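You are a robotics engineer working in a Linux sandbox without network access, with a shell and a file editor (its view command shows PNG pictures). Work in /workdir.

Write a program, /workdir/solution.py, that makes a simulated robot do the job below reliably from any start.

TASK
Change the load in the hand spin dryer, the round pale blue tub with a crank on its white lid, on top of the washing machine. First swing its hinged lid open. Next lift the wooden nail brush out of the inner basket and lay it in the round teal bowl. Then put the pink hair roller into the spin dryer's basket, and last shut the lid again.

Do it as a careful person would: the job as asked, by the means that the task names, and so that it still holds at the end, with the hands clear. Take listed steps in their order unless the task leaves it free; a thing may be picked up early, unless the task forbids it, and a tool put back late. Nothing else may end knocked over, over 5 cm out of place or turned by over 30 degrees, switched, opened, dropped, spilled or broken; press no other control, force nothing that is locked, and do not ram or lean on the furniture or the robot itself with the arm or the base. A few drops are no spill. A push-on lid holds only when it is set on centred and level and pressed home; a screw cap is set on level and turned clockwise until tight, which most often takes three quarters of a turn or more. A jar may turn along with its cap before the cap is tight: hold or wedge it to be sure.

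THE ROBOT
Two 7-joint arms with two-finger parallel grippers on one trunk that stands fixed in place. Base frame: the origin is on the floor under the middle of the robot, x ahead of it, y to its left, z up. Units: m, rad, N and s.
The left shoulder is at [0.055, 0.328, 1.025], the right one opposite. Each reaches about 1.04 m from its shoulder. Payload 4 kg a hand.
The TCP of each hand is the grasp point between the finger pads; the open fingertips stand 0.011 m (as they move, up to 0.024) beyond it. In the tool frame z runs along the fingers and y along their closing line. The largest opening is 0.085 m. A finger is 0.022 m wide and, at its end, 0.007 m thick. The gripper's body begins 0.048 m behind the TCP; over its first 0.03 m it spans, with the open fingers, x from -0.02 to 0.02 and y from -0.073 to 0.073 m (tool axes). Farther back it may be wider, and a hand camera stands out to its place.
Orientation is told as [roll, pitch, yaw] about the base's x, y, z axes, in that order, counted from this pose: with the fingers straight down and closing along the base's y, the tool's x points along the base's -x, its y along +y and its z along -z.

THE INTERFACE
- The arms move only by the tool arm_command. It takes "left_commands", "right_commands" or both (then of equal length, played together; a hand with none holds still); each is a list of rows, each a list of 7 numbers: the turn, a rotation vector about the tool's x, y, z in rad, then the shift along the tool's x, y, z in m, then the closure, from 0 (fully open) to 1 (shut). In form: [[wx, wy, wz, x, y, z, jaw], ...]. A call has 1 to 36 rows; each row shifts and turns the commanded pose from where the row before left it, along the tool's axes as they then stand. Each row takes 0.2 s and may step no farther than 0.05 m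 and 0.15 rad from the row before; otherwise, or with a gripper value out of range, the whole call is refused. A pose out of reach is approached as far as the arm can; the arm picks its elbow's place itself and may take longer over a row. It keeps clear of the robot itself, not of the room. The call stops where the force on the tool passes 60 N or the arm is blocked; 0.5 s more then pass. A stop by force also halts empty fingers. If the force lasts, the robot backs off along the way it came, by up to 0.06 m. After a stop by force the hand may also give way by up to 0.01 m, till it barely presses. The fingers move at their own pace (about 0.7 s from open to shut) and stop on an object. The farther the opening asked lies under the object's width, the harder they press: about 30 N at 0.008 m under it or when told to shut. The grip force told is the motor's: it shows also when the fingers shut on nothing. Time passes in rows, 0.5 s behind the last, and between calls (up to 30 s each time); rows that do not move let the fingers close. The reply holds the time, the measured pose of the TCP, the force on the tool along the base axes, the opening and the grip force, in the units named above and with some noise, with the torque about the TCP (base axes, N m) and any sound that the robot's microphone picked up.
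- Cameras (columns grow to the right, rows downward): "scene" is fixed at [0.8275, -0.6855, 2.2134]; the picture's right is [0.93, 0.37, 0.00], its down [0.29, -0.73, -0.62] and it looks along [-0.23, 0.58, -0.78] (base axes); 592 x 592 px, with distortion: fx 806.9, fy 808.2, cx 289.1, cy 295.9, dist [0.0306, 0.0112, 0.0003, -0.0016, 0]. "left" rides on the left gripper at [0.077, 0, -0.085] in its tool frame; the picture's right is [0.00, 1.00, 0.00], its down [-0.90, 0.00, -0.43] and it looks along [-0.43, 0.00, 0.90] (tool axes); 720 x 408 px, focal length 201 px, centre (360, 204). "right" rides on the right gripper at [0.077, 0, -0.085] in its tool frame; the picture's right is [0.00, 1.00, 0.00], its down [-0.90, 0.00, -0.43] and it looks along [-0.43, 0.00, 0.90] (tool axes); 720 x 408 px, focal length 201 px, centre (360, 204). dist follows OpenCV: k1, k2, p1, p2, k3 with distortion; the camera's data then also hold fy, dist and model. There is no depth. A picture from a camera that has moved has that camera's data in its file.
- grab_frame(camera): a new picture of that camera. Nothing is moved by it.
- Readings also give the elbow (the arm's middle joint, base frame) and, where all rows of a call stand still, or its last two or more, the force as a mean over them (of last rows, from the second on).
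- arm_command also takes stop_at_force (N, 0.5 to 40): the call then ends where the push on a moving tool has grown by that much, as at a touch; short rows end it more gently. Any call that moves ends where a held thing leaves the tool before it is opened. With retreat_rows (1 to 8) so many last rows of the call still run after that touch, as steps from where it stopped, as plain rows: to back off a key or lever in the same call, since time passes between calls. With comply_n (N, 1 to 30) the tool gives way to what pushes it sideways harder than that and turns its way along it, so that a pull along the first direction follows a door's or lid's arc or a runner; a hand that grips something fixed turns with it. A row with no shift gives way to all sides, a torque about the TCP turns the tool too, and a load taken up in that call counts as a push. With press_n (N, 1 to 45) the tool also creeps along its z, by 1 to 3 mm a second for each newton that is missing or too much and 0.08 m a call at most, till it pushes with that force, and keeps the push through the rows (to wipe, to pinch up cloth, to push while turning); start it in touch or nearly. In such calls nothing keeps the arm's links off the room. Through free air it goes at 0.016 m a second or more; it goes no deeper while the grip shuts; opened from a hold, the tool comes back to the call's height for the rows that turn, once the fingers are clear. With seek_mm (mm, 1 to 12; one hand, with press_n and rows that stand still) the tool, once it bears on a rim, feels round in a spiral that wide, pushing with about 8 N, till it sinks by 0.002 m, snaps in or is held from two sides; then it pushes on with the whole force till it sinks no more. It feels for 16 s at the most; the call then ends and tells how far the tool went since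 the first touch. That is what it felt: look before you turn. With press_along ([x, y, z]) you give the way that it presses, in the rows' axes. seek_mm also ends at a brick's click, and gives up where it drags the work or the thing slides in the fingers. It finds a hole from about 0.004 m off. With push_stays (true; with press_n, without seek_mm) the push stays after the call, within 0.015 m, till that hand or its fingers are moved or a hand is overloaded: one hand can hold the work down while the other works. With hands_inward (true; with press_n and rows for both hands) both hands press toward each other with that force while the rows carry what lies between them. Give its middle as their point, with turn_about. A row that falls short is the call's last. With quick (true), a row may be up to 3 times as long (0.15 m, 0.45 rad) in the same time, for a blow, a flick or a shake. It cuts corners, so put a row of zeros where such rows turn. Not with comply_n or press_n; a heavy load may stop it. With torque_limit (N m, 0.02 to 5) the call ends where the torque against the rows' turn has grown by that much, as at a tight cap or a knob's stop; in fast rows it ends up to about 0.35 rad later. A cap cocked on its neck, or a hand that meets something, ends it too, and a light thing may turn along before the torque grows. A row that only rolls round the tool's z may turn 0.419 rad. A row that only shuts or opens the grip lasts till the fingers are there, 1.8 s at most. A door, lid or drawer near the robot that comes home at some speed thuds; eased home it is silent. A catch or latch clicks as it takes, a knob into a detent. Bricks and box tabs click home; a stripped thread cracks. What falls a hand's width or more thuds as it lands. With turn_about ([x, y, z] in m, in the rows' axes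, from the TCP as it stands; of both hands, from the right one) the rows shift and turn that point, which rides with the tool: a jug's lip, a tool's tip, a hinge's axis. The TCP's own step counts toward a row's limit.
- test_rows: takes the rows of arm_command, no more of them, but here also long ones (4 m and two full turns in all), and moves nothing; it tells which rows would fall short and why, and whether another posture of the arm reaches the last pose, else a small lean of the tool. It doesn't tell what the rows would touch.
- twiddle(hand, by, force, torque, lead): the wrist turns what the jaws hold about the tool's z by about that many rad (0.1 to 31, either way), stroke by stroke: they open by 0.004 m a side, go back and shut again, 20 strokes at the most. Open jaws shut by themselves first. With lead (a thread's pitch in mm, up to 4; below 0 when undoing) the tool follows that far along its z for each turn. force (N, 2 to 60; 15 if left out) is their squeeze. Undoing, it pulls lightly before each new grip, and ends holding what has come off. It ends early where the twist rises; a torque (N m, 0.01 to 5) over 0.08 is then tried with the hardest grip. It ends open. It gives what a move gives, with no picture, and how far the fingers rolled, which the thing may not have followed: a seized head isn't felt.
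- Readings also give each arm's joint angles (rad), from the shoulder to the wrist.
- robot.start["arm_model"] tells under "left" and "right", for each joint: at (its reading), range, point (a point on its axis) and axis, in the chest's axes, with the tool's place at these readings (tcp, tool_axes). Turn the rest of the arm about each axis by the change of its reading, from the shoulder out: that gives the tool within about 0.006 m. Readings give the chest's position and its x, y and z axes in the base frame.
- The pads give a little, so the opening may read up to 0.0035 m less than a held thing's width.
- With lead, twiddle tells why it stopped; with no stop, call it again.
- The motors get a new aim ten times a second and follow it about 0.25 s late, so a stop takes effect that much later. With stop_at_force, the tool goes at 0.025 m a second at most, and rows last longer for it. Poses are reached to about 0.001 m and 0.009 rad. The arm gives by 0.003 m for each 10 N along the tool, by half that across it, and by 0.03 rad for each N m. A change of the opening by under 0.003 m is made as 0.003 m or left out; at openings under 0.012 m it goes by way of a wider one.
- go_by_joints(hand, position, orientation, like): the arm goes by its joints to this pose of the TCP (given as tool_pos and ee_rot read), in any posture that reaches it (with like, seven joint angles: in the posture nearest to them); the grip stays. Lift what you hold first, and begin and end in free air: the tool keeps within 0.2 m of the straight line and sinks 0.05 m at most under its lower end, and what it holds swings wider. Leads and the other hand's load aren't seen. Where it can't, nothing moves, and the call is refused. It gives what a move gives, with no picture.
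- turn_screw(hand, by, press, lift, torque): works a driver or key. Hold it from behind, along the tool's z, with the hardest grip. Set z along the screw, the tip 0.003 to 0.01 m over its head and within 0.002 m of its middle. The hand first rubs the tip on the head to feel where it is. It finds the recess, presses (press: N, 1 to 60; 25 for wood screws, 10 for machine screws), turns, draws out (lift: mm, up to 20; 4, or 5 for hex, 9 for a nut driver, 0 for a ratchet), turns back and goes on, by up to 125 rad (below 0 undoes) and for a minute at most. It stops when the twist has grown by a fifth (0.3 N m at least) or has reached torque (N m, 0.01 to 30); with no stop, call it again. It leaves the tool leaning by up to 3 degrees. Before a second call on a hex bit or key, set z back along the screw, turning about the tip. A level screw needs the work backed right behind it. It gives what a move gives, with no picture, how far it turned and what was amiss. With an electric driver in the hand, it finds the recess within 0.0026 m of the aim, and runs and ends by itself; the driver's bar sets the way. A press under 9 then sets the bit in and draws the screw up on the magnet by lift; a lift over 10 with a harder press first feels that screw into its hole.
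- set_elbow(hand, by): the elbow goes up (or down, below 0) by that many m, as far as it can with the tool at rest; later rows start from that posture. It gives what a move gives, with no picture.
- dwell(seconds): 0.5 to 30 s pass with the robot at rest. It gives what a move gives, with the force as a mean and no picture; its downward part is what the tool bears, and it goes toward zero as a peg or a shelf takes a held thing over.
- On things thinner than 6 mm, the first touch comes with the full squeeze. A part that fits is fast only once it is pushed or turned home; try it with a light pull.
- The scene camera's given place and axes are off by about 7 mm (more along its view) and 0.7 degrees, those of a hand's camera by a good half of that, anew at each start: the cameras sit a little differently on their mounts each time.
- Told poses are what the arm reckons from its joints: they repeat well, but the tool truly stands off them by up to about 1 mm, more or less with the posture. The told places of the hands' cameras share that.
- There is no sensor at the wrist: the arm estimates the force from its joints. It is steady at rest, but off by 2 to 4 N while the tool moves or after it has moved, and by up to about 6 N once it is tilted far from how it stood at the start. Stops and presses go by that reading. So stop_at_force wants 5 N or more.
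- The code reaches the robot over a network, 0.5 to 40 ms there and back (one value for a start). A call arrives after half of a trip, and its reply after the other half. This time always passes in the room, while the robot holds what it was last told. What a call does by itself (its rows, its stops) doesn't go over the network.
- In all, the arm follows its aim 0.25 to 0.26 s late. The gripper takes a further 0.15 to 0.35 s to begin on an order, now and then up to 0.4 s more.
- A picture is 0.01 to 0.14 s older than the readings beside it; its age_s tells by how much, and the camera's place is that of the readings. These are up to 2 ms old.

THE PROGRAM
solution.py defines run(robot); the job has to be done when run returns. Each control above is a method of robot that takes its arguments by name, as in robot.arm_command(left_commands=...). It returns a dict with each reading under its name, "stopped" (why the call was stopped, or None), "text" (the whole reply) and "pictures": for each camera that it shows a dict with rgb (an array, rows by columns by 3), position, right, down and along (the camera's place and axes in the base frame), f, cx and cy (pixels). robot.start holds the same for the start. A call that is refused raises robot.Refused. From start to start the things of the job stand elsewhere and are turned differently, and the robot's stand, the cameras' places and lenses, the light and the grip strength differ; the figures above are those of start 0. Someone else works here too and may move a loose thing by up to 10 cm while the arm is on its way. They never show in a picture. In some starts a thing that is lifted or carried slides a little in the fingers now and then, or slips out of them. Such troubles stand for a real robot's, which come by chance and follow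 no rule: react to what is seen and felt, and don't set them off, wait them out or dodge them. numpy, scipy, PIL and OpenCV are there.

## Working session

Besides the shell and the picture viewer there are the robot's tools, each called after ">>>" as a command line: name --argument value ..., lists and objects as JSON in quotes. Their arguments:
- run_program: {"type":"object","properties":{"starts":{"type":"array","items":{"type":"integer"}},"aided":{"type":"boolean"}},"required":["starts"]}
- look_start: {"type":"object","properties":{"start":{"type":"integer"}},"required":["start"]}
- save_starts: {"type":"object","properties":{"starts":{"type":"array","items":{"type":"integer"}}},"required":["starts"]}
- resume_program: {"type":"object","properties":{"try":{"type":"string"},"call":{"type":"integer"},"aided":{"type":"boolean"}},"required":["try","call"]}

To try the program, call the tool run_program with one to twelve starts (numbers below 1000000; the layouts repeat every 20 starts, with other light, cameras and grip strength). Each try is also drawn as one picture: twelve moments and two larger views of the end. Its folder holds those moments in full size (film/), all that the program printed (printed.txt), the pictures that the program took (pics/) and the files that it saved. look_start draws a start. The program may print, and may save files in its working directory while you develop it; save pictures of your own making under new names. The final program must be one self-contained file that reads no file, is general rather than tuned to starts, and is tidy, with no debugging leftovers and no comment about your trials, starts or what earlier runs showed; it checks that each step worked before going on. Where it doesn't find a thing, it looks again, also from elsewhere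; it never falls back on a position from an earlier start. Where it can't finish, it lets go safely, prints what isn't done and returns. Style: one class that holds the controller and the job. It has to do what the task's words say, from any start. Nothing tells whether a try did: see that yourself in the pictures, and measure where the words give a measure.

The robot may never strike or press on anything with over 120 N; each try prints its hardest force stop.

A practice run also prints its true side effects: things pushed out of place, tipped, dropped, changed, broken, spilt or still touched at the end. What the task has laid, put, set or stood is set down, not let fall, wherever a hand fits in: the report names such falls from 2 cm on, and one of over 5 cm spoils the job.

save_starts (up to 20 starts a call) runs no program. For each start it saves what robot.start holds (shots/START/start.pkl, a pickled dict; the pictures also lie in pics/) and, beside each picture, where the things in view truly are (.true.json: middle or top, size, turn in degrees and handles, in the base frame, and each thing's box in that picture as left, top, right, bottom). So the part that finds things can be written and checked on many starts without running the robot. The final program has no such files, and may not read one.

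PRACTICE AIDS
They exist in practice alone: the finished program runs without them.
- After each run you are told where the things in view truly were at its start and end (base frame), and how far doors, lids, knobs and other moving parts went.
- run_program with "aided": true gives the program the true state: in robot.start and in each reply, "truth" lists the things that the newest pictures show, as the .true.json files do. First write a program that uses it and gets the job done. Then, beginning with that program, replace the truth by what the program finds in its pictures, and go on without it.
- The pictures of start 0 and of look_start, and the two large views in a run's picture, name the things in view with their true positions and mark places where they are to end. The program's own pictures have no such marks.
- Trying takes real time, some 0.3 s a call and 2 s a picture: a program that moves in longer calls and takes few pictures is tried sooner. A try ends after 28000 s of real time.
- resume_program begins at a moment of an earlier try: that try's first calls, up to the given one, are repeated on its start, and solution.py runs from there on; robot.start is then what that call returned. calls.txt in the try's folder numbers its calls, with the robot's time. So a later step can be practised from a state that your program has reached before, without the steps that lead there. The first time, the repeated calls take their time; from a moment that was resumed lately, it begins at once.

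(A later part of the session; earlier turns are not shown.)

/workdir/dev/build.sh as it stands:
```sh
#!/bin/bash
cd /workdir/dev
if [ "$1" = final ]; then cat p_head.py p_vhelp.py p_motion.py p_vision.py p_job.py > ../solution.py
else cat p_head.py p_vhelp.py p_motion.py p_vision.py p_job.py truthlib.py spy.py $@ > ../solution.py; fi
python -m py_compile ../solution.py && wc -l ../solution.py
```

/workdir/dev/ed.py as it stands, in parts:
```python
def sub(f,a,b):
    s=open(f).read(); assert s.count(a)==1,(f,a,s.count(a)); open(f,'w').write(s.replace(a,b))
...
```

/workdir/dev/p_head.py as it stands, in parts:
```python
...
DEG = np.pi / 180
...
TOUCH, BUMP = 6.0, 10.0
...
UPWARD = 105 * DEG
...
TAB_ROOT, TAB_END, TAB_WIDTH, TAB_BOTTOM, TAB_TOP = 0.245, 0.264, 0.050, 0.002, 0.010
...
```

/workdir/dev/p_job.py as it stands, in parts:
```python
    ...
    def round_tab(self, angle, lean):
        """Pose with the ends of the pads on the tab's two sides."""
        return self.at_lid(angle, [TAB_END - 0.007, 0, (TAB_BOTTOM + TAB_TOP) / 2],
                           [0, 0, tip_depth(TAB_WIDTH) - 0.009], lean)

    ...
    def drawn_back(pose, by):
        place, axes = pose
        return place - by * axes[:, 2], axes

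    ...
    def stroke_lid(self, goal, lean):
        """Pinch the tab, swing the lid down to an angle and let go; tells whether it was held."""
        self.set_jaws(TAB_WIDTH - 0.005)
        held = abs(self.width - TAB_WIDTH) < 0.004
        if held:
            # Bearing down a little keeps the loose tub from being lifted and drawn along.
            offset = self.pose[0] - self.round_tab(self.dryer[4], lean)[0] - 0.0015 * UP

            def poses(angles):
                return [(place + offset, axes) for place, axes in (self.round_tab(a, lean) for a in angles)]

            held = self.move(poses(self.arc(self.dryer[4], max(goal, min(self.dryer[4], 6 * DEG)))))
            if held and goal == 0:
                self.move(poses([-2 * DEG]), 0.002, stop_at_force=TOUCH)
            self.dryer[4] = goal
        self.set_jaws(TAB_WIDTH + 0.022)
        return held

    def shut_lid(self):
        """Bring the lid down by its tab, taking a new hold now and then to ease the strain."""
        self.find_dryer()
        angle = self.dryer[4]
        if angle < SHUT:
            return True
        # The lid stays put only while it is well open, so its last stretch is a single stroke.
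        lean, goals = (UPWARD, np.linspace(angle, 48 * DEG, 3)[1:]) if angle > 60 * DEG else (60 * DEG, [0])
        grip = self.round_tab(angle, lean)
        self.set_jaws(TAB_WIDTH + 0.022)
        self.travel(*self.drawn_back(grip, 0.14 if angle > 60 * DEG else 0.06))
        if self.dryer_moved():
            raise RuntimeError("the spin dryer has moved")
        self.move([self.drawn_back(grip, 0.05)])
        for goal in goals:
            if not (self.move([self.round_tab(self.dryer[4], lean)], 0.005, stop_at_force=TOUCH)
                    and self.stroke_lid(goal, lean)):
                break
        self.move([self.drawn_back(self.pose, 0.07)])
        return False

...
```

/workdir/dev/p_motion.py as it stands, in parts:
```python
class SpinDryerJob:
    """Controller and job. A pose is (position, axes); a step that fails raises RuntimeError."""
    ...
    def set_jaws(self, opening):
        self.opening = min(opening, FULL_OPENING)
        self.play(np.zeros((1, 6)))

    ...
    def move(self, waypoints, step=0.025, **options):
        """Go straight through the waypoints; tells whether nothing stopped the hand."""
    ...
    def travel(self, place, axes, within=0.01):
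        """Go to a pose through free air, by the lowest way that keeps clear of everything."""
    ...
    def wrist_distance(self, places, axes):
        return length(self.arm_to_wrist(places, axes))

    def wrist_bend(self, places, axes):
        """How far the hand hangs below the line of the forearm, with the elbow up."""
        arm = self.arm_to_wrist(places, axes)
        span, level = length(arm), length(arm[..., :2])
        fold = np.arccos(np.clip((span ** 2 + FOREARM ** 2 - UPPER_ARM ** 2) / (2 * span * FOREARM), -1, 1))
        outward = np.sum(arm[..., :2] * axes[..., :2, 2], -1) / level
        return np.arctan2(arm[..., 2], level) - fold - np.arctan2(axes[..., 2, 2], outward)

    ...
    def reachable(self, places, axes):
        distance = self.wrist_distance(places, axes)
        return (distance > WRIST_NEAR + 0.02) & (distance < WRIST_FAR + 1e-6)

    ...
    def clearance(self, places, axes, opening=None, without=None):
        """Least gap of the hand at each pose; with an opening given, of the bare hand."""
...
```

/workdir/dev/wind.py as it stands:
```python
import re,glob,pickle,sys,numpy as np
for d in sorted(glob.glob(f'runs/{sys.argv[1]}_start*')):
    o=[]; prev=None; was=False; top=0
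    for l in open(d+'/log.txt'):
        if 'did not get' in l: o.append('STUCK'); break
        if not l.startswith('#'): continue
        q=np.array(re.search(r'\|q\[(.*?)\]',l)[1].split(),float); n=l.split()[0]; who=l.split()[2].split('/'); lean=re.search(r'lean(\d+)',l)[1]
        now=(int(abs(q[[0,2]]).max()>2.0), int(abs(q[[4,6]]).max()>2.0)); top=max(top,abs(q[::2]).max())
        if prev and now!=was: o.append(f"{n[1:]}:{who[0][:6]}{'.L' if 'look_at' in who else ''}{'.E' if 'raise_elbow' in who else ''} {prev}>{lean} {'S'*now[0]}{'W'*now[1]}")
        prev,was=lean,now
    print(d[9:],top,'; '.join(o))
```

>>> run_program --starts '[41,44,46,48,49]' --aided true

```text
start 41: the program ran to its end; ended at 278 s after 137 calls; force stops 0; side effects: none; picture: runs/017_start41/film.png
truly, at the start (base frame, m): hand spin dryer lid middle [0.761, 0.207, 1.031], turned to -0.0 degrees (shut 0.0, open 100.0); mixing bowl middle [0.556, -0.064, 0.883], turned -3.0 degrees; hair roller middle [0.53, 0.286, 0.885], turned 63.0 degrees; spin dryer crank middle [0.726, 0.209, 1.055], turned to 0.0 degrees (shut 0.0, open 360.0); face cloth middle [0.634, -0.418, 0.858], its own corners [[0.574, -0.526, 0.856], [0.578, -0.526, 0.862], [0.59, -0.306, 0.861], [0.586, -0.307, 0.856]], 53% lying open; tumble dryer water tank middle [0.536, -0.365, 0.771], slid to 0.0 (shut 0.0, open 0.2); tumble dryer program dial middle [0.445, -0.544, 0.779], turned to -0.0 degrees (shut 0.0, open 315.0); washing machine soap drawer middle [0.593, 0.26, 0.772], slid to 0.0 (shut 0.0, open 0.2); washing machine program dial middle [0.493, 0.084, 0.779], turned to -0.0 degrees (shut 0.0, open 315.0)
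truly, at the end (base frame, m): hand spin dryer lid middle [0.754, 0.207, 1.031], turned to -0.0 degrees (shut 0.0, open 100.0); nail brush middle [0.555, -0.063, 0.872], turned -37.0 degrees; mixing bowl middle [0.556, -0.064, 0.883], turned -3.0 degrees; spin dryer crank middle [0.72, 0.208, 1.055], turned to 0.0 degrees (shut 0.0, open 360.0); face cloth middle [0.634, -0.418, 0.858], its own corners [[0.574, -0.526, 0.856], [0.578, -0.526, 0.862], [0.59, -0.306, 0.861], [0.586, -0.307, 0.856]], 53% lying open; tumble dryer water tank middle [0.536, -0.365, 0.771], slid to 0.0 (shut 0.0, open 0.2); tumble dryer program dial middle [0.445, -0.544, 0.779], turned to -0.0 degrees (shut 0.0, open 315.0); hand spin dryer middle [0.755, 0.207, 0.938], turned -92.0 degrees
truly, parts that move: hand spin dryer lid turns from 0 (shut) to 100 (open) degrees: -0 at the start, -0 to 95 on the way, -0 at the end; spin dryer crank turns from 0 (shut) to 360 (open) degrees: 0 at the start, 0 to 0 on the way, 0 at the end; tumble dryer water tank slides from 0 (shut) to 200 (open) mm: 0 at the start, 0 to 0 on the way, 0 at the end; tumble dryer program dial turns from 0 (shut) to 315 (open) degrees: -0 at the start, -0 to -0 on the way, -0 at the end; washing machine soap drawer slides from 0 (shut) to 200 (open) mm: 0 at the start, 0 to 0 on the way, 0 at the end; washing machine program dial turns from 0 (shut) to 315 (open) degrees: -0 at the start, -0 to -0 on the way, -0 at the end; spin dryer basket turns from 0 (shut) to 360 (open) degrees: -0 at the start, -0 to 0.7 on the way, 0.6 at the end; spin dryer basket turns from 0 (shut) to 360 (open) degrees: -0 at the start, -0 to 0.5 on the way, 0.5 at the end

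start 44: the program ran to its end; ended at 276 s after 138 calls; force stops 0; side effects: none; picture: runs/017_start44/film.png
truly, at the start (base frame, m): hand spin dryer lid middle [0.8, 0.247, 1.023], turned to -0.0 degrees (shut 0.0, open 100.0); mixing bowl middle [0.588, -0.047, 0.875], turned 75.0 degrees; hair roller middle [0.634, 0.168, 0.877], turned -83.0 degrees; spin dryer crank middle [0.766, 0.245, 1.048], turned to 0.0 degrees (shut 0.0, open 360.0); tumble dryer program dial middle [0.519, -0.487, 0.772], turned to -0.0 degrees (shut 0.0, open 315.0); washing machine soap drawer middle [0.579, 0.329, 0.765], slid to 0.0 (shut 0.0, open 0.2); face cloth middle [0.694, -0.341, 0.851], its own corners [[0.645, -0.455, 0.848], [0.649, -0.454, 0.855], [0.638, -0.235, 0.854], [0.633, -0.236, 0.848]], 53% lying open; washing machine program dial middle [0.499, 0.143, 0.772], turned to -0.0 degrees (shut 0.0, open 315.0); tumble dryer water tank middle [0.59, -0.299, 0.764], slid to 0.0 (shut 0.0, open 0.2)
truly, at the end (base frame, m): hand spin dryer lid middle [0.797, 0.247, 1.023], turned to -0.0 degrees (shut 0.0, open 100.0); nail brush middle [0.587, -0.046, 0.865], turned -35.0 degrees; mixing bowl middle [0.588, -0.047, 0.875], turned 75.0 degrees; spin dryer crank middle [0.763, 0.245, 1.048], turned to -0.0 degrees (shut 0.0, open 360.0); tumble dryer program dial middle [0.519, -0.487, 0.772], turned to -0.0 degrees (shut 0.0, open 315.0); face cloth middle [0.694, -0.341, 0.851], its own corners [[0.645, -0.455, 0.848], [0.649, -0.454, 0.855], [0.638, -0.235, 0.854], [0.633, -0.236, 0.848]], 53% lying open; tumble dryer water tank middle [0.59, -0.299, 0.764], slid to 0.0 (shut 0.0, open 0.2)
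truly, parts that move: hand spin dryer lid turns from 0 (shut) to 100 (open) degrees: -0 at the start, -0 to 93.9 on the way, -0 at the end; spin dryer crank turns from 0 (shut) to 360 (open) degrees: 0 at the start, 0 to 0 on the way, -0 at the end; tumble dryer program dial turns from 0 (shut) to 315 (open) degrees: -0 at the start, -0 to -0 on the way, -0 at the end; washing machine soap drawer slides from 0 (shut) to 200 (open) mm: 0 at the start, 0 to 0 on the way, 0 at the end; washing machine program dial turns from 0 (shut) to 315 (open) degrees: -0 at the start, -0 to -0 on the way, -0 at the end; tumble dryer water tank slides from 0 (shut) to 200 (open) mm: 0 at the start, 0 to 0 on the way, 0 at the end; spin dryer basket turns from 0 (shut) to 360 (open) degrees: -0 at the start, -0.2 to -0 on the way, -0.1 at the end; spin dryer basket turns from 0 (shut) to 360 (open) degrees: -0 at the start, -0 to -0 on the way, -0 at the end

start 46: the program ran to its end; ended at 310 s after 158 calls; force stops 0; side effects: none; picture: runs/017_start46/film.png
truly, at the start (base frame, m): hand spin dryer lid middle [0.791, 0.167, 1.032], turned to -0.0 degrees (shut 0.0, open 100.0); mixing bowl middle [0.619, -0.127, 0.884], turned 4.0 degrees; hair roller middle [0.578, 0.138, 0.886], turned 154.0 degrees; spin dryer crank middle [0.756, 0.164, 1.057], turned to 0.0 degrees (shut 0.0, open 360.0); washing machine soap drawer middle [0.609, 0.31, 0.774], slid to 0.0 (shut 0.0, open 0.2); tumble dryer program dial middle [0.558, -0.506, 0.781], turned to -0.0 degrees (shut 0.0, open 315.0); washing machine program dial middle [0.531, 0.123, 0.781], turned to -0.0 degrees (shut 0.0, open 315.0); tumble dryer water tank middle [0.627, -0.317,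 0.773], slid to 0.0 (shut 0.0, open 0.2); face cloth middle [0.731, -0.358, 0.86], its own corners [[0.684, -0.473, 0.857], [0.688, -0.472, 0.864], [0.674, -0.253, 0.863], [0.67, -0.254, 0.857]], 53% lying open
truly, at the end (base frame, m): hand spin dryer lid middle [0.788, 0.169, 1.032], turned to -0.0 degrees (shut 0.0, open 100.0); nail brush middle [0.616, -0.125, 0.874], turned -40.0 degrees; mixing bowl middle [0.619, -0.127, 0.884], turned 4.0 degrees; spin dryer crank middle [0.753, 0.167, 1.057], turned to 0.0 degrees (shut 0.0, open 360.0); tumble dryer program dial middle [0.558, -0.506, 0.781], turned to -0.0 degrees (shut 0.0, open 315.0); tumble dryer water tank middle [0.627, -0.317, 0.773], slid to 0.0 (shut 0.0, open 0.2); hand spin dryer middle [0.788, 0.169, 0.939], turned -87.0 degrees; face cloth middle [0.731, -0.358, 0.86], its own corners [[0.684, -0.473, 0.857], [0.688, -0.472, 0.864], [0.674, -0.253, 0.863], [0.67, -0.254, 0.857]], 53% lying open
truly, parts that move: hand spin dryer lid turns from 0 (shut) to 100 (open) degrees: -0 at the start, -0 to 94 on the way, -0 at the end; spin dryer crank turns from 0 (shut) to 360 (open) degrees: 0 at the start, 0 to 0 on the way, 0 at the end; washing machine soap drawer slides from 0 (shut) to 200 (open) mm: 0 at the start, 0 to 0 on the way, 0 at the end; tumble dryer program dial turns from 0 (shut) to 315 (open) degrees: -0 at the start, -0 to -0 on the way, -0 at the end; washing machine program dial turns from 0 (shut) to 315 (open) degrees: -0 at the start, -0 to -0 on the way, -0 at the end; tumble dryer water tank slides from 0 (shut) to 200 (open) mm: 0 at the start, 0 to 0 on the way, 0 at the end; spin dryer basket turns from 0 (shut) to 360 (open) degrees: -0 at the start, -0 to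 -0 on the way, -0 at the end; spin dryer basket turns from 0 (shut) to 360 (open) degrees: -0 at the start, -0.1 to -0 on the way, -0.1 at the end
Trying again: the nail brush has moved.

start 48: the program ran to its end; ended at 269 s after 136 calls; force stops 0; side effects: none; picture: runs/017_start48/film.png
truly, at the start (base frame, m): hand spin dryer lid middle [0.901, 0.216, 1.035], turned to -0.0 degrees (shut 0.0, open 100.0); mixing bowl middle [0.681, -0.088, 0.887], turned -140.0 degrees; hair roller middle [0.671, 0.048, 0.889], turned 153.0 degrees; tumble dryer program dial middle [0.556, -0.519, 0.783], turned to -0.0 degrees (shut 0.0, open 315.0); washing machine soap drawer middle [0.623, 0.296, 0.776], slid to 0.0 (shut 0.0, open 0.2); tumble dryer water tank middle [0.629, -0.332, 0.775], slid to 0.0 (shut 0.0, open 0.2); washing machine program dial middle [0.542, 0.111, 0.783], turned to -0.0 degrees (shut 0.0, open 315.0); face cloth middle [0.732, -0.374, 0.862], its own corners [[0.683, -0.488, 0.86], [0.687, -0.488, 0.867], [0.677, -0.268, 0.866], [0.673, -0.269, 0.86]], 53% lying open
truly, at the end (base frame, m): hand spin dryer lid middle [0.889, 0.217, 1.035], turned to -0.0 degrees (shut 0.0, open 100.0); nail brush middle [0.681, -0.087, 0.876], turned -64.0 degrees; mixing bowl middle [0.681, -0.088, 0.887], turned -140.0 degrees; spin dryer crank middle [0.855, 0.215, 1.059], turned to 0.0 degrees (shut 0.0, open 360.0); tumble dryer program dial middle [0.556, -0.519, 0.783], turned to -0.0 degrees (shut 0.0, open 315.0); tumble dryer water tank middle [0.629, -0.332, 0.775], slid to 0.0 (shut 0.0, open 0.2); face cloth middle [0.732, -0.374, 0.862], its own corners [[0.683, -0.488, 0.86], [0.687, -0.488, 0.867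], [0.677, -0.268, 0.866], [0.673, -0.269, 0.86]], 53% lying open
truly, parts that move: hand spin dryer lid turns from 0 (shut) to 100 (open) degrees: -0 at the start, -0 to 94.2 on the way, -0 at the end; tumble dryer program dial turns from 0 (shut) to 315 (open) degrees: -0 at the start, -0 to -0 on the way, -0 at the end; washing machine soap drawer slides from 0 (shut) to 200 (open) mm: 0 at the start, 0 to 0 on the way, 0 at the end; tumble dryer water tank slides from 0 (shut) to 200 (open) mm: 0 at the start, 0 to 0 on the way, 0 at the end; washing machine program dial turns from 0 (shut) to 315 (open) degrees: -0 at the start, -0 to -0 on the way, -0 at the end; spin dryer crank turns from 0 (shut) to 360 (open) degrees: 0 at the start, 0 to 0 on the way, 0 at the end; spin dryer basket turns from 0 (shut) to 360 (open) degrees: -0 at the start, -0.6 to 0.1 on the way, -0.4 at the end; spin dryer basket turns from 0 (shut) to 360 (open) degrees: -0 at the start, -0.2 to 0.1 on the way, -0.2 at the end

start 49: the program ran to its end; ended at 254 s after 135 calls; force stops 0; side effects: none; picture: runs/017_start49/film.png
truly, at the start (base frame, m): hand spin dryer lid middle [0.805, 0.175, 1.024], turned to -0.0 degrees (shut 0.0, open 100.0); mixing bowl middle [0.596, -0.093, 0.876], turned -3.0 degrees; hair roller middle [0.595, 0.178, 0.878], turned -16.0 degrees; tumble dryer program dial middle [0.483, -0.496, 0.772], turned to -0.0 degrees (shut 0.0, open 315.0); face cloth middle [0.674, -0.372, 0.851], its own corners [[0.612, -0.48, 0.849], [0.616, -0.479, 0.855], [0.631, -0.26, 0.854], [0.627, -0.26, 0.849]], 53% lying open; tumble dryer water tank middle [0.576, -0.318, 0.764], slid to 0.0 (shut 0.0, open 0.2); spin dryer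 crank middle [0.77, 0.177, 1.048], turned to 0.0 degrees (shut 0.0, open 360.0); washing machine program dial middle [0.54, 0.132, 0.772], turned to -0.0 degrees (shut 0.0, open 315.0)
truly, at the end (base frame, m): hand spin dryer lid middle [0.803, 0.176, 1.024], turned to -0.0 degrees (shut 0.0, open 100.0); nail brush middle [0.594, -0.092, 0.865], turned -39.0 degrees; mixing bowl middle [0.596, -0.093, 0.876], turned -3.0 degrees; spin dryer crank middle [0.769, 0.178, 1.048], turned to -0.0 degrees (shut 0.0, open 360.0); tumble dryer program dial middle [0.483, -0.496, 0.772], turned to -0.0 degrees (shut 0.0, open 315.0); face cloth middle [0.674, -0.372, 0.851], its own corners [[0.612, -0.48, 0.849], [0.616, -0.479, 0.855], [0.631, -0.26, 0.854], [0.627, -0.26, 0.849]], 53% lying open; tumble dryer water tank middle [0.576, -0.318, 0.764], slid to 0.0 (shut 0.0, open 0.2)
truly, parts that move: hand spin dryer lid turns from 0 (shut) to 100 (open) degrees: -0 at the start, -0 to 94.1 on the way, -0 at the end; tumble dryer program dial turns from 0 (shut) to 315 (open) degrees: -0 at the start, -0 to -0 on the way, -0 at the end; tumble dryer water tank slides from 0 (shut) to 200 (open) mm: 0 at the start, 0 to 0 on the way, 0 at the end; spin dryer crank turns from 0 (shut) to 360 (open) degrees: 0 at the start, 0 to 0 on the way, -0 at the end; washing machine program dial turns from 0 (shut) to 315 (open) degrees: -0 at the start, -0 to -0 on the way, -0 at the end; washing machine soap drawer slides from 0 (shut) to 200 (open) mm: 0 at the start, 0 to 0 on the way, 0 at the end; spin dryer basket turns from 0 (shut) to 360 (open) degrees: -0 at the start, -0 to -0 on the way, -0 at the end; spin dryer basket turns from 0 (shut) to 360 (open) degrees: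 -0 at the start, -0 to 1.3 on the way, 1.3 at the end
```

```bash
cd /workdir && python dev/rep.py 017; python dev/wind.py 017; grep -h -E "Trying|Giving" runs/017_start*/log.txt; for s in 41 44 46 48 49; do grep -E 'stroke_lid n' runs/017_start$s/log.txt | sed -E 's/ w0.*\|(q.*) e.*\|( D[^N]*).*/ \1 \2/' | cut -c1-170; done
```

```text
017_start41 t277.5 ez1.25 q2>0.0 elb1 F6 D6 B0 | 2.5 1.9 3.5 0.6 2.1 | 1.2 1.3 2.0 | 1.7 2.3 2.5 | gaps[17, 30]
017_start44 t275.7 ez1.23 q2>0.1 elb2 F5 D3 B0 | 3.2 0.8 3.0 0.4 2.0 | 0.9 0.8 2.5 | 1.3 1.5 3.0 | gaps[13, 15]
017_start46 t309.9 ez1.21 q2>0.2 elb3 F6 D4 B0 | 2.1 2.0 1.3 1.1 1.4 | 0.7 1.1 1.3 | 0.9 0.6 1.3 | gaps[14, 11, 29]
017_start48 t269.0 ez1.18 q2>0.2 elb2 F5 D11 B0 | 4.3 4.2 6.0 0.6 2.9 | 2.0 3.0 1.3 | 1.3 4.7 1.8 | gaps[4, 28]
017_start49 t253.9 ez1.17 q2>0.2 elb3 F6 D2 B0 | 1.4 2.7 1.3 0.8 0.2 | 0.5 2.2 0.6 | 1.0 1.5 1.1 | gaps[14, 28]
      #121 216.7 shut_lid/stroke_lid n19 heard=thud 
start41 2.7 67:pick_u 45>45 W; 68:pick_u 45>10 ; 122:shut_l 60>61 W; 128:shut_l.L 90>39 
start44 1.9 
start46 2.8 81:find_l 45>45 W; 85:find_l 45>90 
start48 1.5 
start49 2.1 67:pick_u 45>45 W; 68:pick_u 45>15 
Trying again: the nail brush has moved.
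#102 194.2 shut_lid/stroke_lid n11 p[0.803 0.205 1.271] lean105 F[4. 1. 2.] q[ 0.3  0.5  0.1  1.7 -0.2 -1.   0.1]  D[0.764 0.207 0.853] 70.6 
#106 200.9 shut_lid/stroke_lid n11 p[0.707 0.208 1.219] lean105 F[ 4. -1.  2.] q[ 0.4  0.5  0.1  2.1 -0.3 -1.3  0.1]  D[0.76  0.206 0.853] 45.8 
#122 232.5 shut_lid/stroke_lid n18 p[0.618 0.211 1.062] lean61 F[ 6. -1.  0.] q[ 0.6  0.2  0.3  2.2  2.5  0.3 -2.7]  D[0.757 0.206 0.853] 4.2 
#123 235.5 shut_lid/stroke_lid n19 p[0.616 0.213 1.044] lean60 F[ 4. -1.  3.] q[ 0.5  0.2  0.2  2.2  2.5  0.4 -2.7]  D[0.757 0.207 0.853] -0.0 
#105 206.6 shut_lid/stroke_lid n11 p[0.836 0.25  1.262] lean106 F[ 2. -1.  5.] q[ 0.3  0.6  0.2  1.6 -0.3 -0.9  0.1]  D[0.802 0.248 0.845] 71.2 
#109 213.0 shut_lid/stroke_lid n11 p[0.747 0.244 1.211] lean105 F[-0. -1.  5.] q[ 0.4  0.6  0.2  2.  -0.3 -1.2  0.1]  D[0.803 0.247 0.845] 47.2 
#123 234.0 shut_lid/stroke_lid n18 p[0.66  0.239 1.057] lean60 F[ 3. -1.  1.] q[ 0.6  0.3  0.4  2.1 -0.8 -0.3  0.5]  D[0.799 0.247 0.845] 4.8 
#124 237.1 shut_lid/stroke_lid n19 p[0.658 0.239 1.036] lean60 F[2. 1. 2.] q[ 0.6  0.3  0.3  2.1 -0.7 -0.3  0.4]  D[0.799 0.247 0.845] -0.0 
#124 234.4 shut_lid/stroke_lid n10 p[0.826 0.168 1.272] lean106 F[ 4. -1.  4.] q[ 0.5  0.6  0.2  1.6 -0.5 -0.9  0.3]  D[0.794 0.166 0.854] 71.6 
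#128 241.6 shut_lid/stroke_lid n10 p[0.741 0.166 1.22 ] lean106 F[ 2. -4.  4.] q[ 0.6  0.6  0.2  1.9 -0.5 -1.2  0.2]  D[0.793 0.169 0.854] 49.2 
#144 274.6 shut_lid/stroke_lid n19 p[0.655 0.161 1.066] lean60 F[ 4. -2.  2.] q[ 1.4  0.6  1.3  2.   1.2 -0.1 -1.8]  D[0.79  0.17  0.854] 4.2 
#145 277.8 shut_lid/stroke_lid n19 p[0.653 0.162 1.049] lean60 F[ 1. -2.  2.] q[ 1.4  0.7  1.4  2.   1.1 -0.2 -1.8]  D[0.79  0.17  0.854] -0.0 
#102 195.9 shut_lid/stroke_lid n11 p[0.943 0.222 1.273] lean105 F[4. 2. 1.] q[ 0.3  0.8  0.3  1.2 -0.4 -0.7  0.2]  D[0.903 0.217 0.857] 69.7 
#106 202.9 shut_lid/stroke_lid n11 p[0.847 0.218 1.224] lean105 F[3. 3. 1.] q[ 0.4  0.7  0.2  1.6 -0.4 -1.   0.1]  D[0.896 0.218 0.857] 45.7 
#121 226.7 shut_lid/stroke_lid n18 p[0.76  0.214 1.064] lean60 F[5. 2. 1.] q[ 0.7  0.5  0.7  1.7  0.1 -0.  -0.5]  D[0.893 0.217 0.857] 3.5 
#122 229.7 shut_lid/stroke_lid n19 p[0.758 0.214 1.049] lean60 F[0. 2. 2.] q[ 0.7  0.6  0.7  1.7  0.1 -0.1 -0.5]  D[0.892 0.217 0.857] -0.0 
#102 185.5 shut_lid/stroke_lid n11 p[0.842 0.171 1.263] lean106 F[-3.  0.  1.] q[ 0.4  0.6  0.1  1.6 -0.3 -0.9  0.1]  D[0.807 0.174 0.846] 70.9 
#106 192.1 shut_lid/stroke_lid n11 p[0.752 0.176 1.212] lean105 F[-5.  1.  1.] q[ 0.4  0.6  0.1  1.9 -0.3 -1.2  0.1]  D[0.808 0.175 0.846] 46.7 
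#120 213.5 shut_lid/stroke_lid n18 p[0.666 0.183 1.058] lean60 F[ 2. -3.  1.] q[ 0.5  0.3  0.2  2.  -0.8 -0.3  0.5]  D[0.805 0.176 0.846] 4.7 
#121 216.7 shut_lid/stroke_lid n19 p[0.665 0.183 1.038] lean60 F[-1. -3.  2.] q[ 0.5  0.3  0.2  2.  -0.7 -0.3  0.5]  D[0.805 0.175 0.846] -0.0 
```

```bash
cd /workdir && grep -E '^#(11[5-9]|12[0-3]) ' runs/017_start49/log.txt | sed -E 's/\|q.*\|//; s/ N\[.*B\[[^]]*\]//' | cut -c1-330; grep -c thud runs/01[4-7]*/log.txt; grep -E 'stroke_lid n19' runs/01[67]*/log.txt | sed -E 's/\|q.*\|//; s/ N\[.*B\[[^]]*\]//' | cut -c1-330
```

```text
#115 203.1 shut_lid/travel n6 p[0.698 0.18  1.247] lean60 F[-0. -2. -0.] w0.072 g0.1  D[0.808 0.175 0.846] 46.7 
#117 205.0 shut_lid n1 p[0.705 0.178 1.242] lean60 F[-1. -0. -1.] w0.072 g0.0  D[0.808 0.175 0.846] 46.7 
#118 207.7 shut_lid n11 p[0.749 0.177 1.218] lean60 F[-3. -3.  0.] w0.072 g0.0  D[0.808 0.175 0.846] 46.7 
#119 209.3 shut_lid/stroke_lid/set_jaws n1 p[0.749 0.177 1.218] lean60 F[-2. -3.  0.] w0.05 g25.9  D[0.808 0.175 0.846] 46.6 
#120 213.5 shut_lid/stroke_lid n18 p[0.666 0.183 1.058] lean60 F[ 2. -3.  1.] w0.05 g26.3  D[0.805 0.176 0.846] 4.7 
#121 216.7 shut_lid/stroke_lid n19 p[0.665 0.183 1.038] lean60 F[-1. -3.  2.] w0.05 g25.7  D[0.805 0.175 0.846] -0.0 STOP stopped in row 13 (left hand): the force on the tool changed by as much as was asked; the commanded pose now lies on the row's line, as far along as the tool got heard=thud
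#122 218.1 shut_lid/stroke_lid/set_jaws n1 p[0.665 0.183 1.038] lean60 F[-1. -2.  1.] w0.0729 g0.0  D[0.805 0.175 0.846] -0.0 
#123 219.2 shut_lid n3 p[0.604 0.188 1.074] lean60 F[-2. -1. -1.] w0.0729 g0.1  D[0.805 0.175 0.846] -0.0 
runs/014_start2/log.txt:0
runs/014_start21/log.txt:0
runs/014_start22/log.txt:0
runs/014_start23/log.txt:0
runs/014_start24/log.txt:0
runs/014_start26/log.txt:0
runs/014_start28/log.txt:0
runs/014_start29/log.txt:0
runs/015_start40/log.txt:0
runs/015_start42/log.txt:0
runs/015_start43/log.txt:0
runs/015_start45/log.txt:0
runs/015_start47/log.txt:0
runs/015_start48/log.txt:0
runs/016_start22/log.txt:0
runs/016_start40/log.txt:0
runs/016_start47/log.txt:0
runs/017_start41/log.txt:0
runs/017_start44/log.txt:0
runs/017_start46/log.txt:0
runs/017_start48/log.txt:0
runs/017_start49/log.txt:1
runs/016_start22/log.txt:#131 278.0 shut_lid/stroke_lid n19 p[0.648 0.01  1.05 ] lean60 F[ 3. -1.  2.] w0.0499 g18.2  D[ 0.79  -0.005  0.859] -0.0 STOP stopped in row 16 (right hand): the force on the tool changed by as much as was asked; the commanded pose now lies on the row's line, as far along as the tool got
runs/016_start40/log.txt:#123 249.1 shut_lid/stroke_lid n19 p[0.6   0.331 1.034] lean60 F[ 2. -3. -1.] w0.05 g17.7  D[0.743 0.34  0.844] -0.0 STOP stopped in row 15 (left hand): the force on the tool changed by as much as was asked; the commanded pose now lies on the row's line, as far along as the tool got
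runs/016_start47/log.txt:#124 248.0 shut_lid/stroke_lid n19 p[0.598 0.287 1.041] lean60 F[-0. -0.  4.] w0.0499 g22.8  D[0.735 0.293 0.848] -0.0 STOP stopped in row 12 (left hand): the force on the tool changed by as much as was asked; the commanded pose now lies on the row's line, as far along as the tool got
runs/017_start41/log.txt:#123 235.5 shut_lid/stroke_lid n19 p[0.616 0.213 1.044] lean60 F[ 4. -1.  3.] w0.05 g18.9  D[0.757 0.207 0.853] -0.0 STOP stopped in row 12 (left hand): the force on the tool changed by as much as was asked; the commanded pose now lies on the row's line, as far along as the tool got
runs/017_start44/log.txt:#124 237.1 shut_lid/stroke_lid n19 p[0.658 0.239 1.036] lean60 F[2. 1. 2.] w0.05 g24.5  D[0.799 0.247 0.845] -0.0 STOP stopped in row 13 (left hand): the force on the tool changed by as much as was asked; the commanded pose now lies on the row's line, as far along as the tool got
runs/017_start46/log.txt:#144 274.6 shut_lid/stroke_lid n19 p[0.655 0.161 1.066] lean60 F[ 4. -2.  2.] w0.05 g21.0  D[0.79  0.17  0.854] 4.2 
runs/017_start46/log.txt:#145 277.8 shut_lid/stroke_lid n19 p[0.653 0.162 1.049] lean60 F[ 1. -2.  2.] w0.05 g21.2  D[0.79  0.17  0.854] -0.0 STOP stopped in row 13 (left hand): the force on the tool changed by as much as was asked; the commanded pose now lies on the row's line, as far along as the tool got
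runs/017_start48/log.txt:#122 229.7 shut_lid/stroke_lid n19 p[0.758 0.214 1.049] lean60 F[0. 2. 2.] w0.05 g21.0  D[0.892 0.217 0.857] -0.0 STOP stopped in row 12 (left hand): the force on the tool changed by as much as was asked; the commanded pose now lies on the row's line, as far along as the tool got
runs/017_start49/log.txt:#121 216.7 shut_lid/stroke_lid n19 p[0.665 0.183 1.038] lean60 F[-1. -3.  2.] w0.05 g25.7  D[0.805 0.175 0.846] -0.0 STOP stopped in row 13 (left hand): the force on the tool changed by as much as was asked; the commanded pose now lies on the row's line, as far along as the tool got heard=thud
```

```bash
cd /workdir && cat dev/off.py && cat dev/ed.py && cat > dev/t19.py <<'E'
exec(open('/workdir/dev/off.py').read())
import pickle
class R: pass
for n,d in (('016_start47',[0.739,0.292,0.848,0.05,0]),('016_start22',[0.79,-0.006,0.859,-0.12,0]),('017_start44',[0.802,0.248,0.845,0.05,0]),('017_start48',[0.903,0.217,0.857,0.05,0])):
    r=R(); r.start=pickle.load(open(f'/workdir/runs/{n}/start.pk','rb')); j=SpinDryerJob(r); j.dryer=np.array(d); j.hand='right' if '22' in n else 'left'
    print(n)
    for lean in range(20,70,5):
        o=[]
        for a in (48,24,0):
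            p=j.round_tab(a*DEG,lean*DEG); j.dryer[4]=a*DEG
            o.append(f"{j.wrist_bend(*p)/DEG:5.0f} {j.wrist_distance(*p):.3f} {j.clearance(p[0][None],p[1][None],0.072)[0]*1e3:4.0f} {j.clearance(p[0][None],p[1][None],0.05)[0]*1e3:4.0f}")
        print(lean,' | '.join(o))
E
python dev/t19.py
```

```text
import pickle,glob,time,sys
from PIL import Image
exec(''.join(open(f'dev/{n}.py').read() for n in 'p_head p_vhelp p_motion p_vision p_job truthlib'.split()))
np.set_printoptions(precision=3,suppress=True,linewidth=200)
def ld(f): return pickle.load(open(f,'rb'))
class FR:
    def __init__(s,st): s.start=st
def jobof(run): return SpinDryerJob(FR(ld(run+'/start.pk')))
def viewof(j,f):
    d=ld(f); j.reading=d['reading']; j.hand=d['hand']; j.held=d['held']; j.mount_error=d.get('mount',np.zeros(6)); return j.develop(d['pic'],d['cam']),d['truth']
SC=np.array([1e3,1e3,1e3,57.3,57.3])
CAMAX=np.array([[0,1,0],[-np.cos(CAMERA_SQUINT),0,-np.sin(CAMERA_SQUINT)],[-np.sin(CAMERA_SQUINT),0,np.cos(CAMERA_SQUINT)]])
import os
MOUNT=ld('dev/mount.pk') if os.path.exists('dev/mount.pk') else {}
def cview(j,f,s):
    v,T=viewof(j,f)
    if 'scene' not in f: v['eye']=v['eye']+v['axes'].T@CAMAX@MOUNT[s]
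    return v,T
def sub(f,a,b):
    s=open(f).read(); assert s.count(a)==1,(f,a,s.count(a)); open(f,'w').write(s.replace(a,b))
H,P,M,V,J=['/workdir/dev/p_%s.py'%n for n in('head','vhelp','motion','vision','job')]
import re
def setdef(f,name,new):
    """replace a def (method or function) by new text"""
    s=open(f).read(); m=re.search(r'^( *)def '+name+r'\(.*?(?=^\n*(?:\1(?:def |@|# -)|def |class )|\Z)',s[:],re.S|re.M)
    ind=m[1]; a=m.start(); rest=s[a:].split('\n'); n=1
    while n<len(rest) and (not rest[n].strip() or rest[n].startswith(ind+' ')): n+=1
    while not rest[n-1].strip(): n-=1
    open(f,'w').write(s[:a]+new.strip('\n')+'\n'+'\n'.join(rest[n:]))
016_start47
20   103 0.727    7   -0 |    74 0.623    7   -0 |    54 0.540    6   -0
25    89 0.701   10   -0 |    65 0.596    8   -0 |    45 0.512    6   -0
30    77 0.675   11    0 |    56 0.570    8   -0 |    37 0.485    6   -0
35    67 0.647   11   -0 |    48 0.542    9   -0 |    28 0.457    6   -0
40    57 0.620   11   -0 |    39 0.515    9   -0 |    19 0.430    7   -0
45    48 0.592   11   -0 |    30 0.487   10   -0 |    10 0.402    7   -0
50    38 0.564   11   -0 |    21 0.459   11   -0 |     0 0.375    8   -0
55    29 0.537   11   -0 |    12 0.432   11   -0 |   -10 0.349    8   -0
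60    19 0.510   10   -0 |     2 0.405   11   -0 |   -21 0.324    9    0
65     9 0.483    9   -0 |    -8 0.380   11   -0 |   -33 0.301    9   -0
016_start22
20   111 0.836    7   -0 |   109 0.746    7   -0 |    76 0.676    6   -0
25   108 0.814   10   -0 |    94 0.724    8    0 |    68 0.655    6    0
30   104 0.791   11    0 |    82 0.702    8    0 |    60 0.633    6   -0
35   100 0.767   11   -0 |    72 0.680    9   -0 |    52 0.612    6   -0
40    96 0.744   11   -0 |    63 0.658    9    0 |    45 0.591    7   -0
45    78 0.721   11   -0 |    55 0.636   10    0 |    37 0.571    7    0
50    65 0.698   11    0 |    46 0.615   11    0 |    29 0.552    8   -0
55    54 0.675   11   -0 |    37 0.594   11    0 |    21 0.535    8   -0
60    43 0.654   10   -0 |    28 0.574   11    0 |    12 0.518    9    0
65    32 0.633    9   -0 |    18 0.556   11    0 |     2 0.504    9   -0
017_start44
20   110 0.776    7    0 |    80 0.674    7   -0 |    59 0.596    6   -0
25   105 0.750   10   -0 |    70 0.647    8   -0 |    50 0.569    6   -0
30    89 0.723   11    0 |    61 0.620    8   -0 |    41 0.541    6   -0
35    74 0.696   11   -0 |    51 0.593    9   -0 |    32 0.514    6   -0
40    63 0.668   11   -0 |    42 0.566    9   -0 |    23 0.487    7    0
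45    52 0.641   11   -0 |    33 0.538   10   -0 |    13 0.460    7   -0
50    42 0.613   11   -0 |    23 0.511   11    0 |     4 0.435    8   -0
55    32 0.586   11   -0 |    14 0.485   11    0 |    -6 0.410    8   -0
60    22 0.560   10   -0 |     4 0.459   11   -0 |   -17 0.387    9   -0
65    12 0.535    9   -0 |    -6 0.435   11    0 |   -28 0.366    9   -0
017_start48
20   106 0.859    7   -0 |   104 0.758    7   -0 |    73 0.685    6   -0
25   102 0.832   10   -0 |    93 0.731    8   -0 |    62 0.658    6   -0
30    97 0.805   11   -0 |    76 0.704    8   -0 |    52 0.630    6   -0
35    93 0.777   11   -0 |    63 0.677    9   -0 |    42 0.603    6   -0
40    88 0.750   11   -0 |    53 0.650    9   -0 |    33 0.577    7   -0
45    70 0.723   11   -0 |    42 0.623   10   -0 |    23 0.551    7   -0
50    55 0.696   11    0 |    32 0.596   11    0 |    13 0.526    8   -0
55    43 0.669   11   -0 |    22 0.571   11    0 |     3 0.502    8   -0
60    32 0.644   10   -0 |    12 0.546   11   -0 |    -7 0.480    9    0
65    21 0.620    9    0 |     2 0.523   11    0 |   -17 0.460    9    0
```

```bash
cd /workdir && python - <<'E'
exec(open('dev/ed.py').read())
sub(J,'''        lean, goals = (UPWARD, np.linspace(angle, 48 * DEG, 3)[1:]) if angle > 60 * DEG else (60 * DEG, [0])
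        grip = self.round_tab(angle, lean)
        self.set_jaws(TAB_WIDTH + 0.022)
        self.travel(*self.drawn_back(grip, 0.14 if angle > 60 * DEG else 0.06))
''','''        if angle > 60 * DEG:
            lean, run_up, goals = UPWARD, 0.14, np.linspace(angle, 48 * DEG, 3)[1:]
        else:
            lean, run_up, goals = 35 * DEG, 0.06, [0]
            while lean < 70 * DEG and not self.reachable(*self.round_tab(angle + 4 * DEG, lean)):
                lean += 5 * DEG
        grip = self.round_tab(angle, lean)
        self.set_jaws(TAB_WIDTH + 0.022)
        self.travel(*self.drawn_back(grip, run_up))
''')
sub(J,"self.move(poses([-2 * DEG]), 0.002, stop_at_force=TOUCH)","self.move(poses([-2 * DEG]), 0.0013, stop_at_force=TOUCH)")
E
dev/build.sh
```

```text
1281 ../solution.py
```

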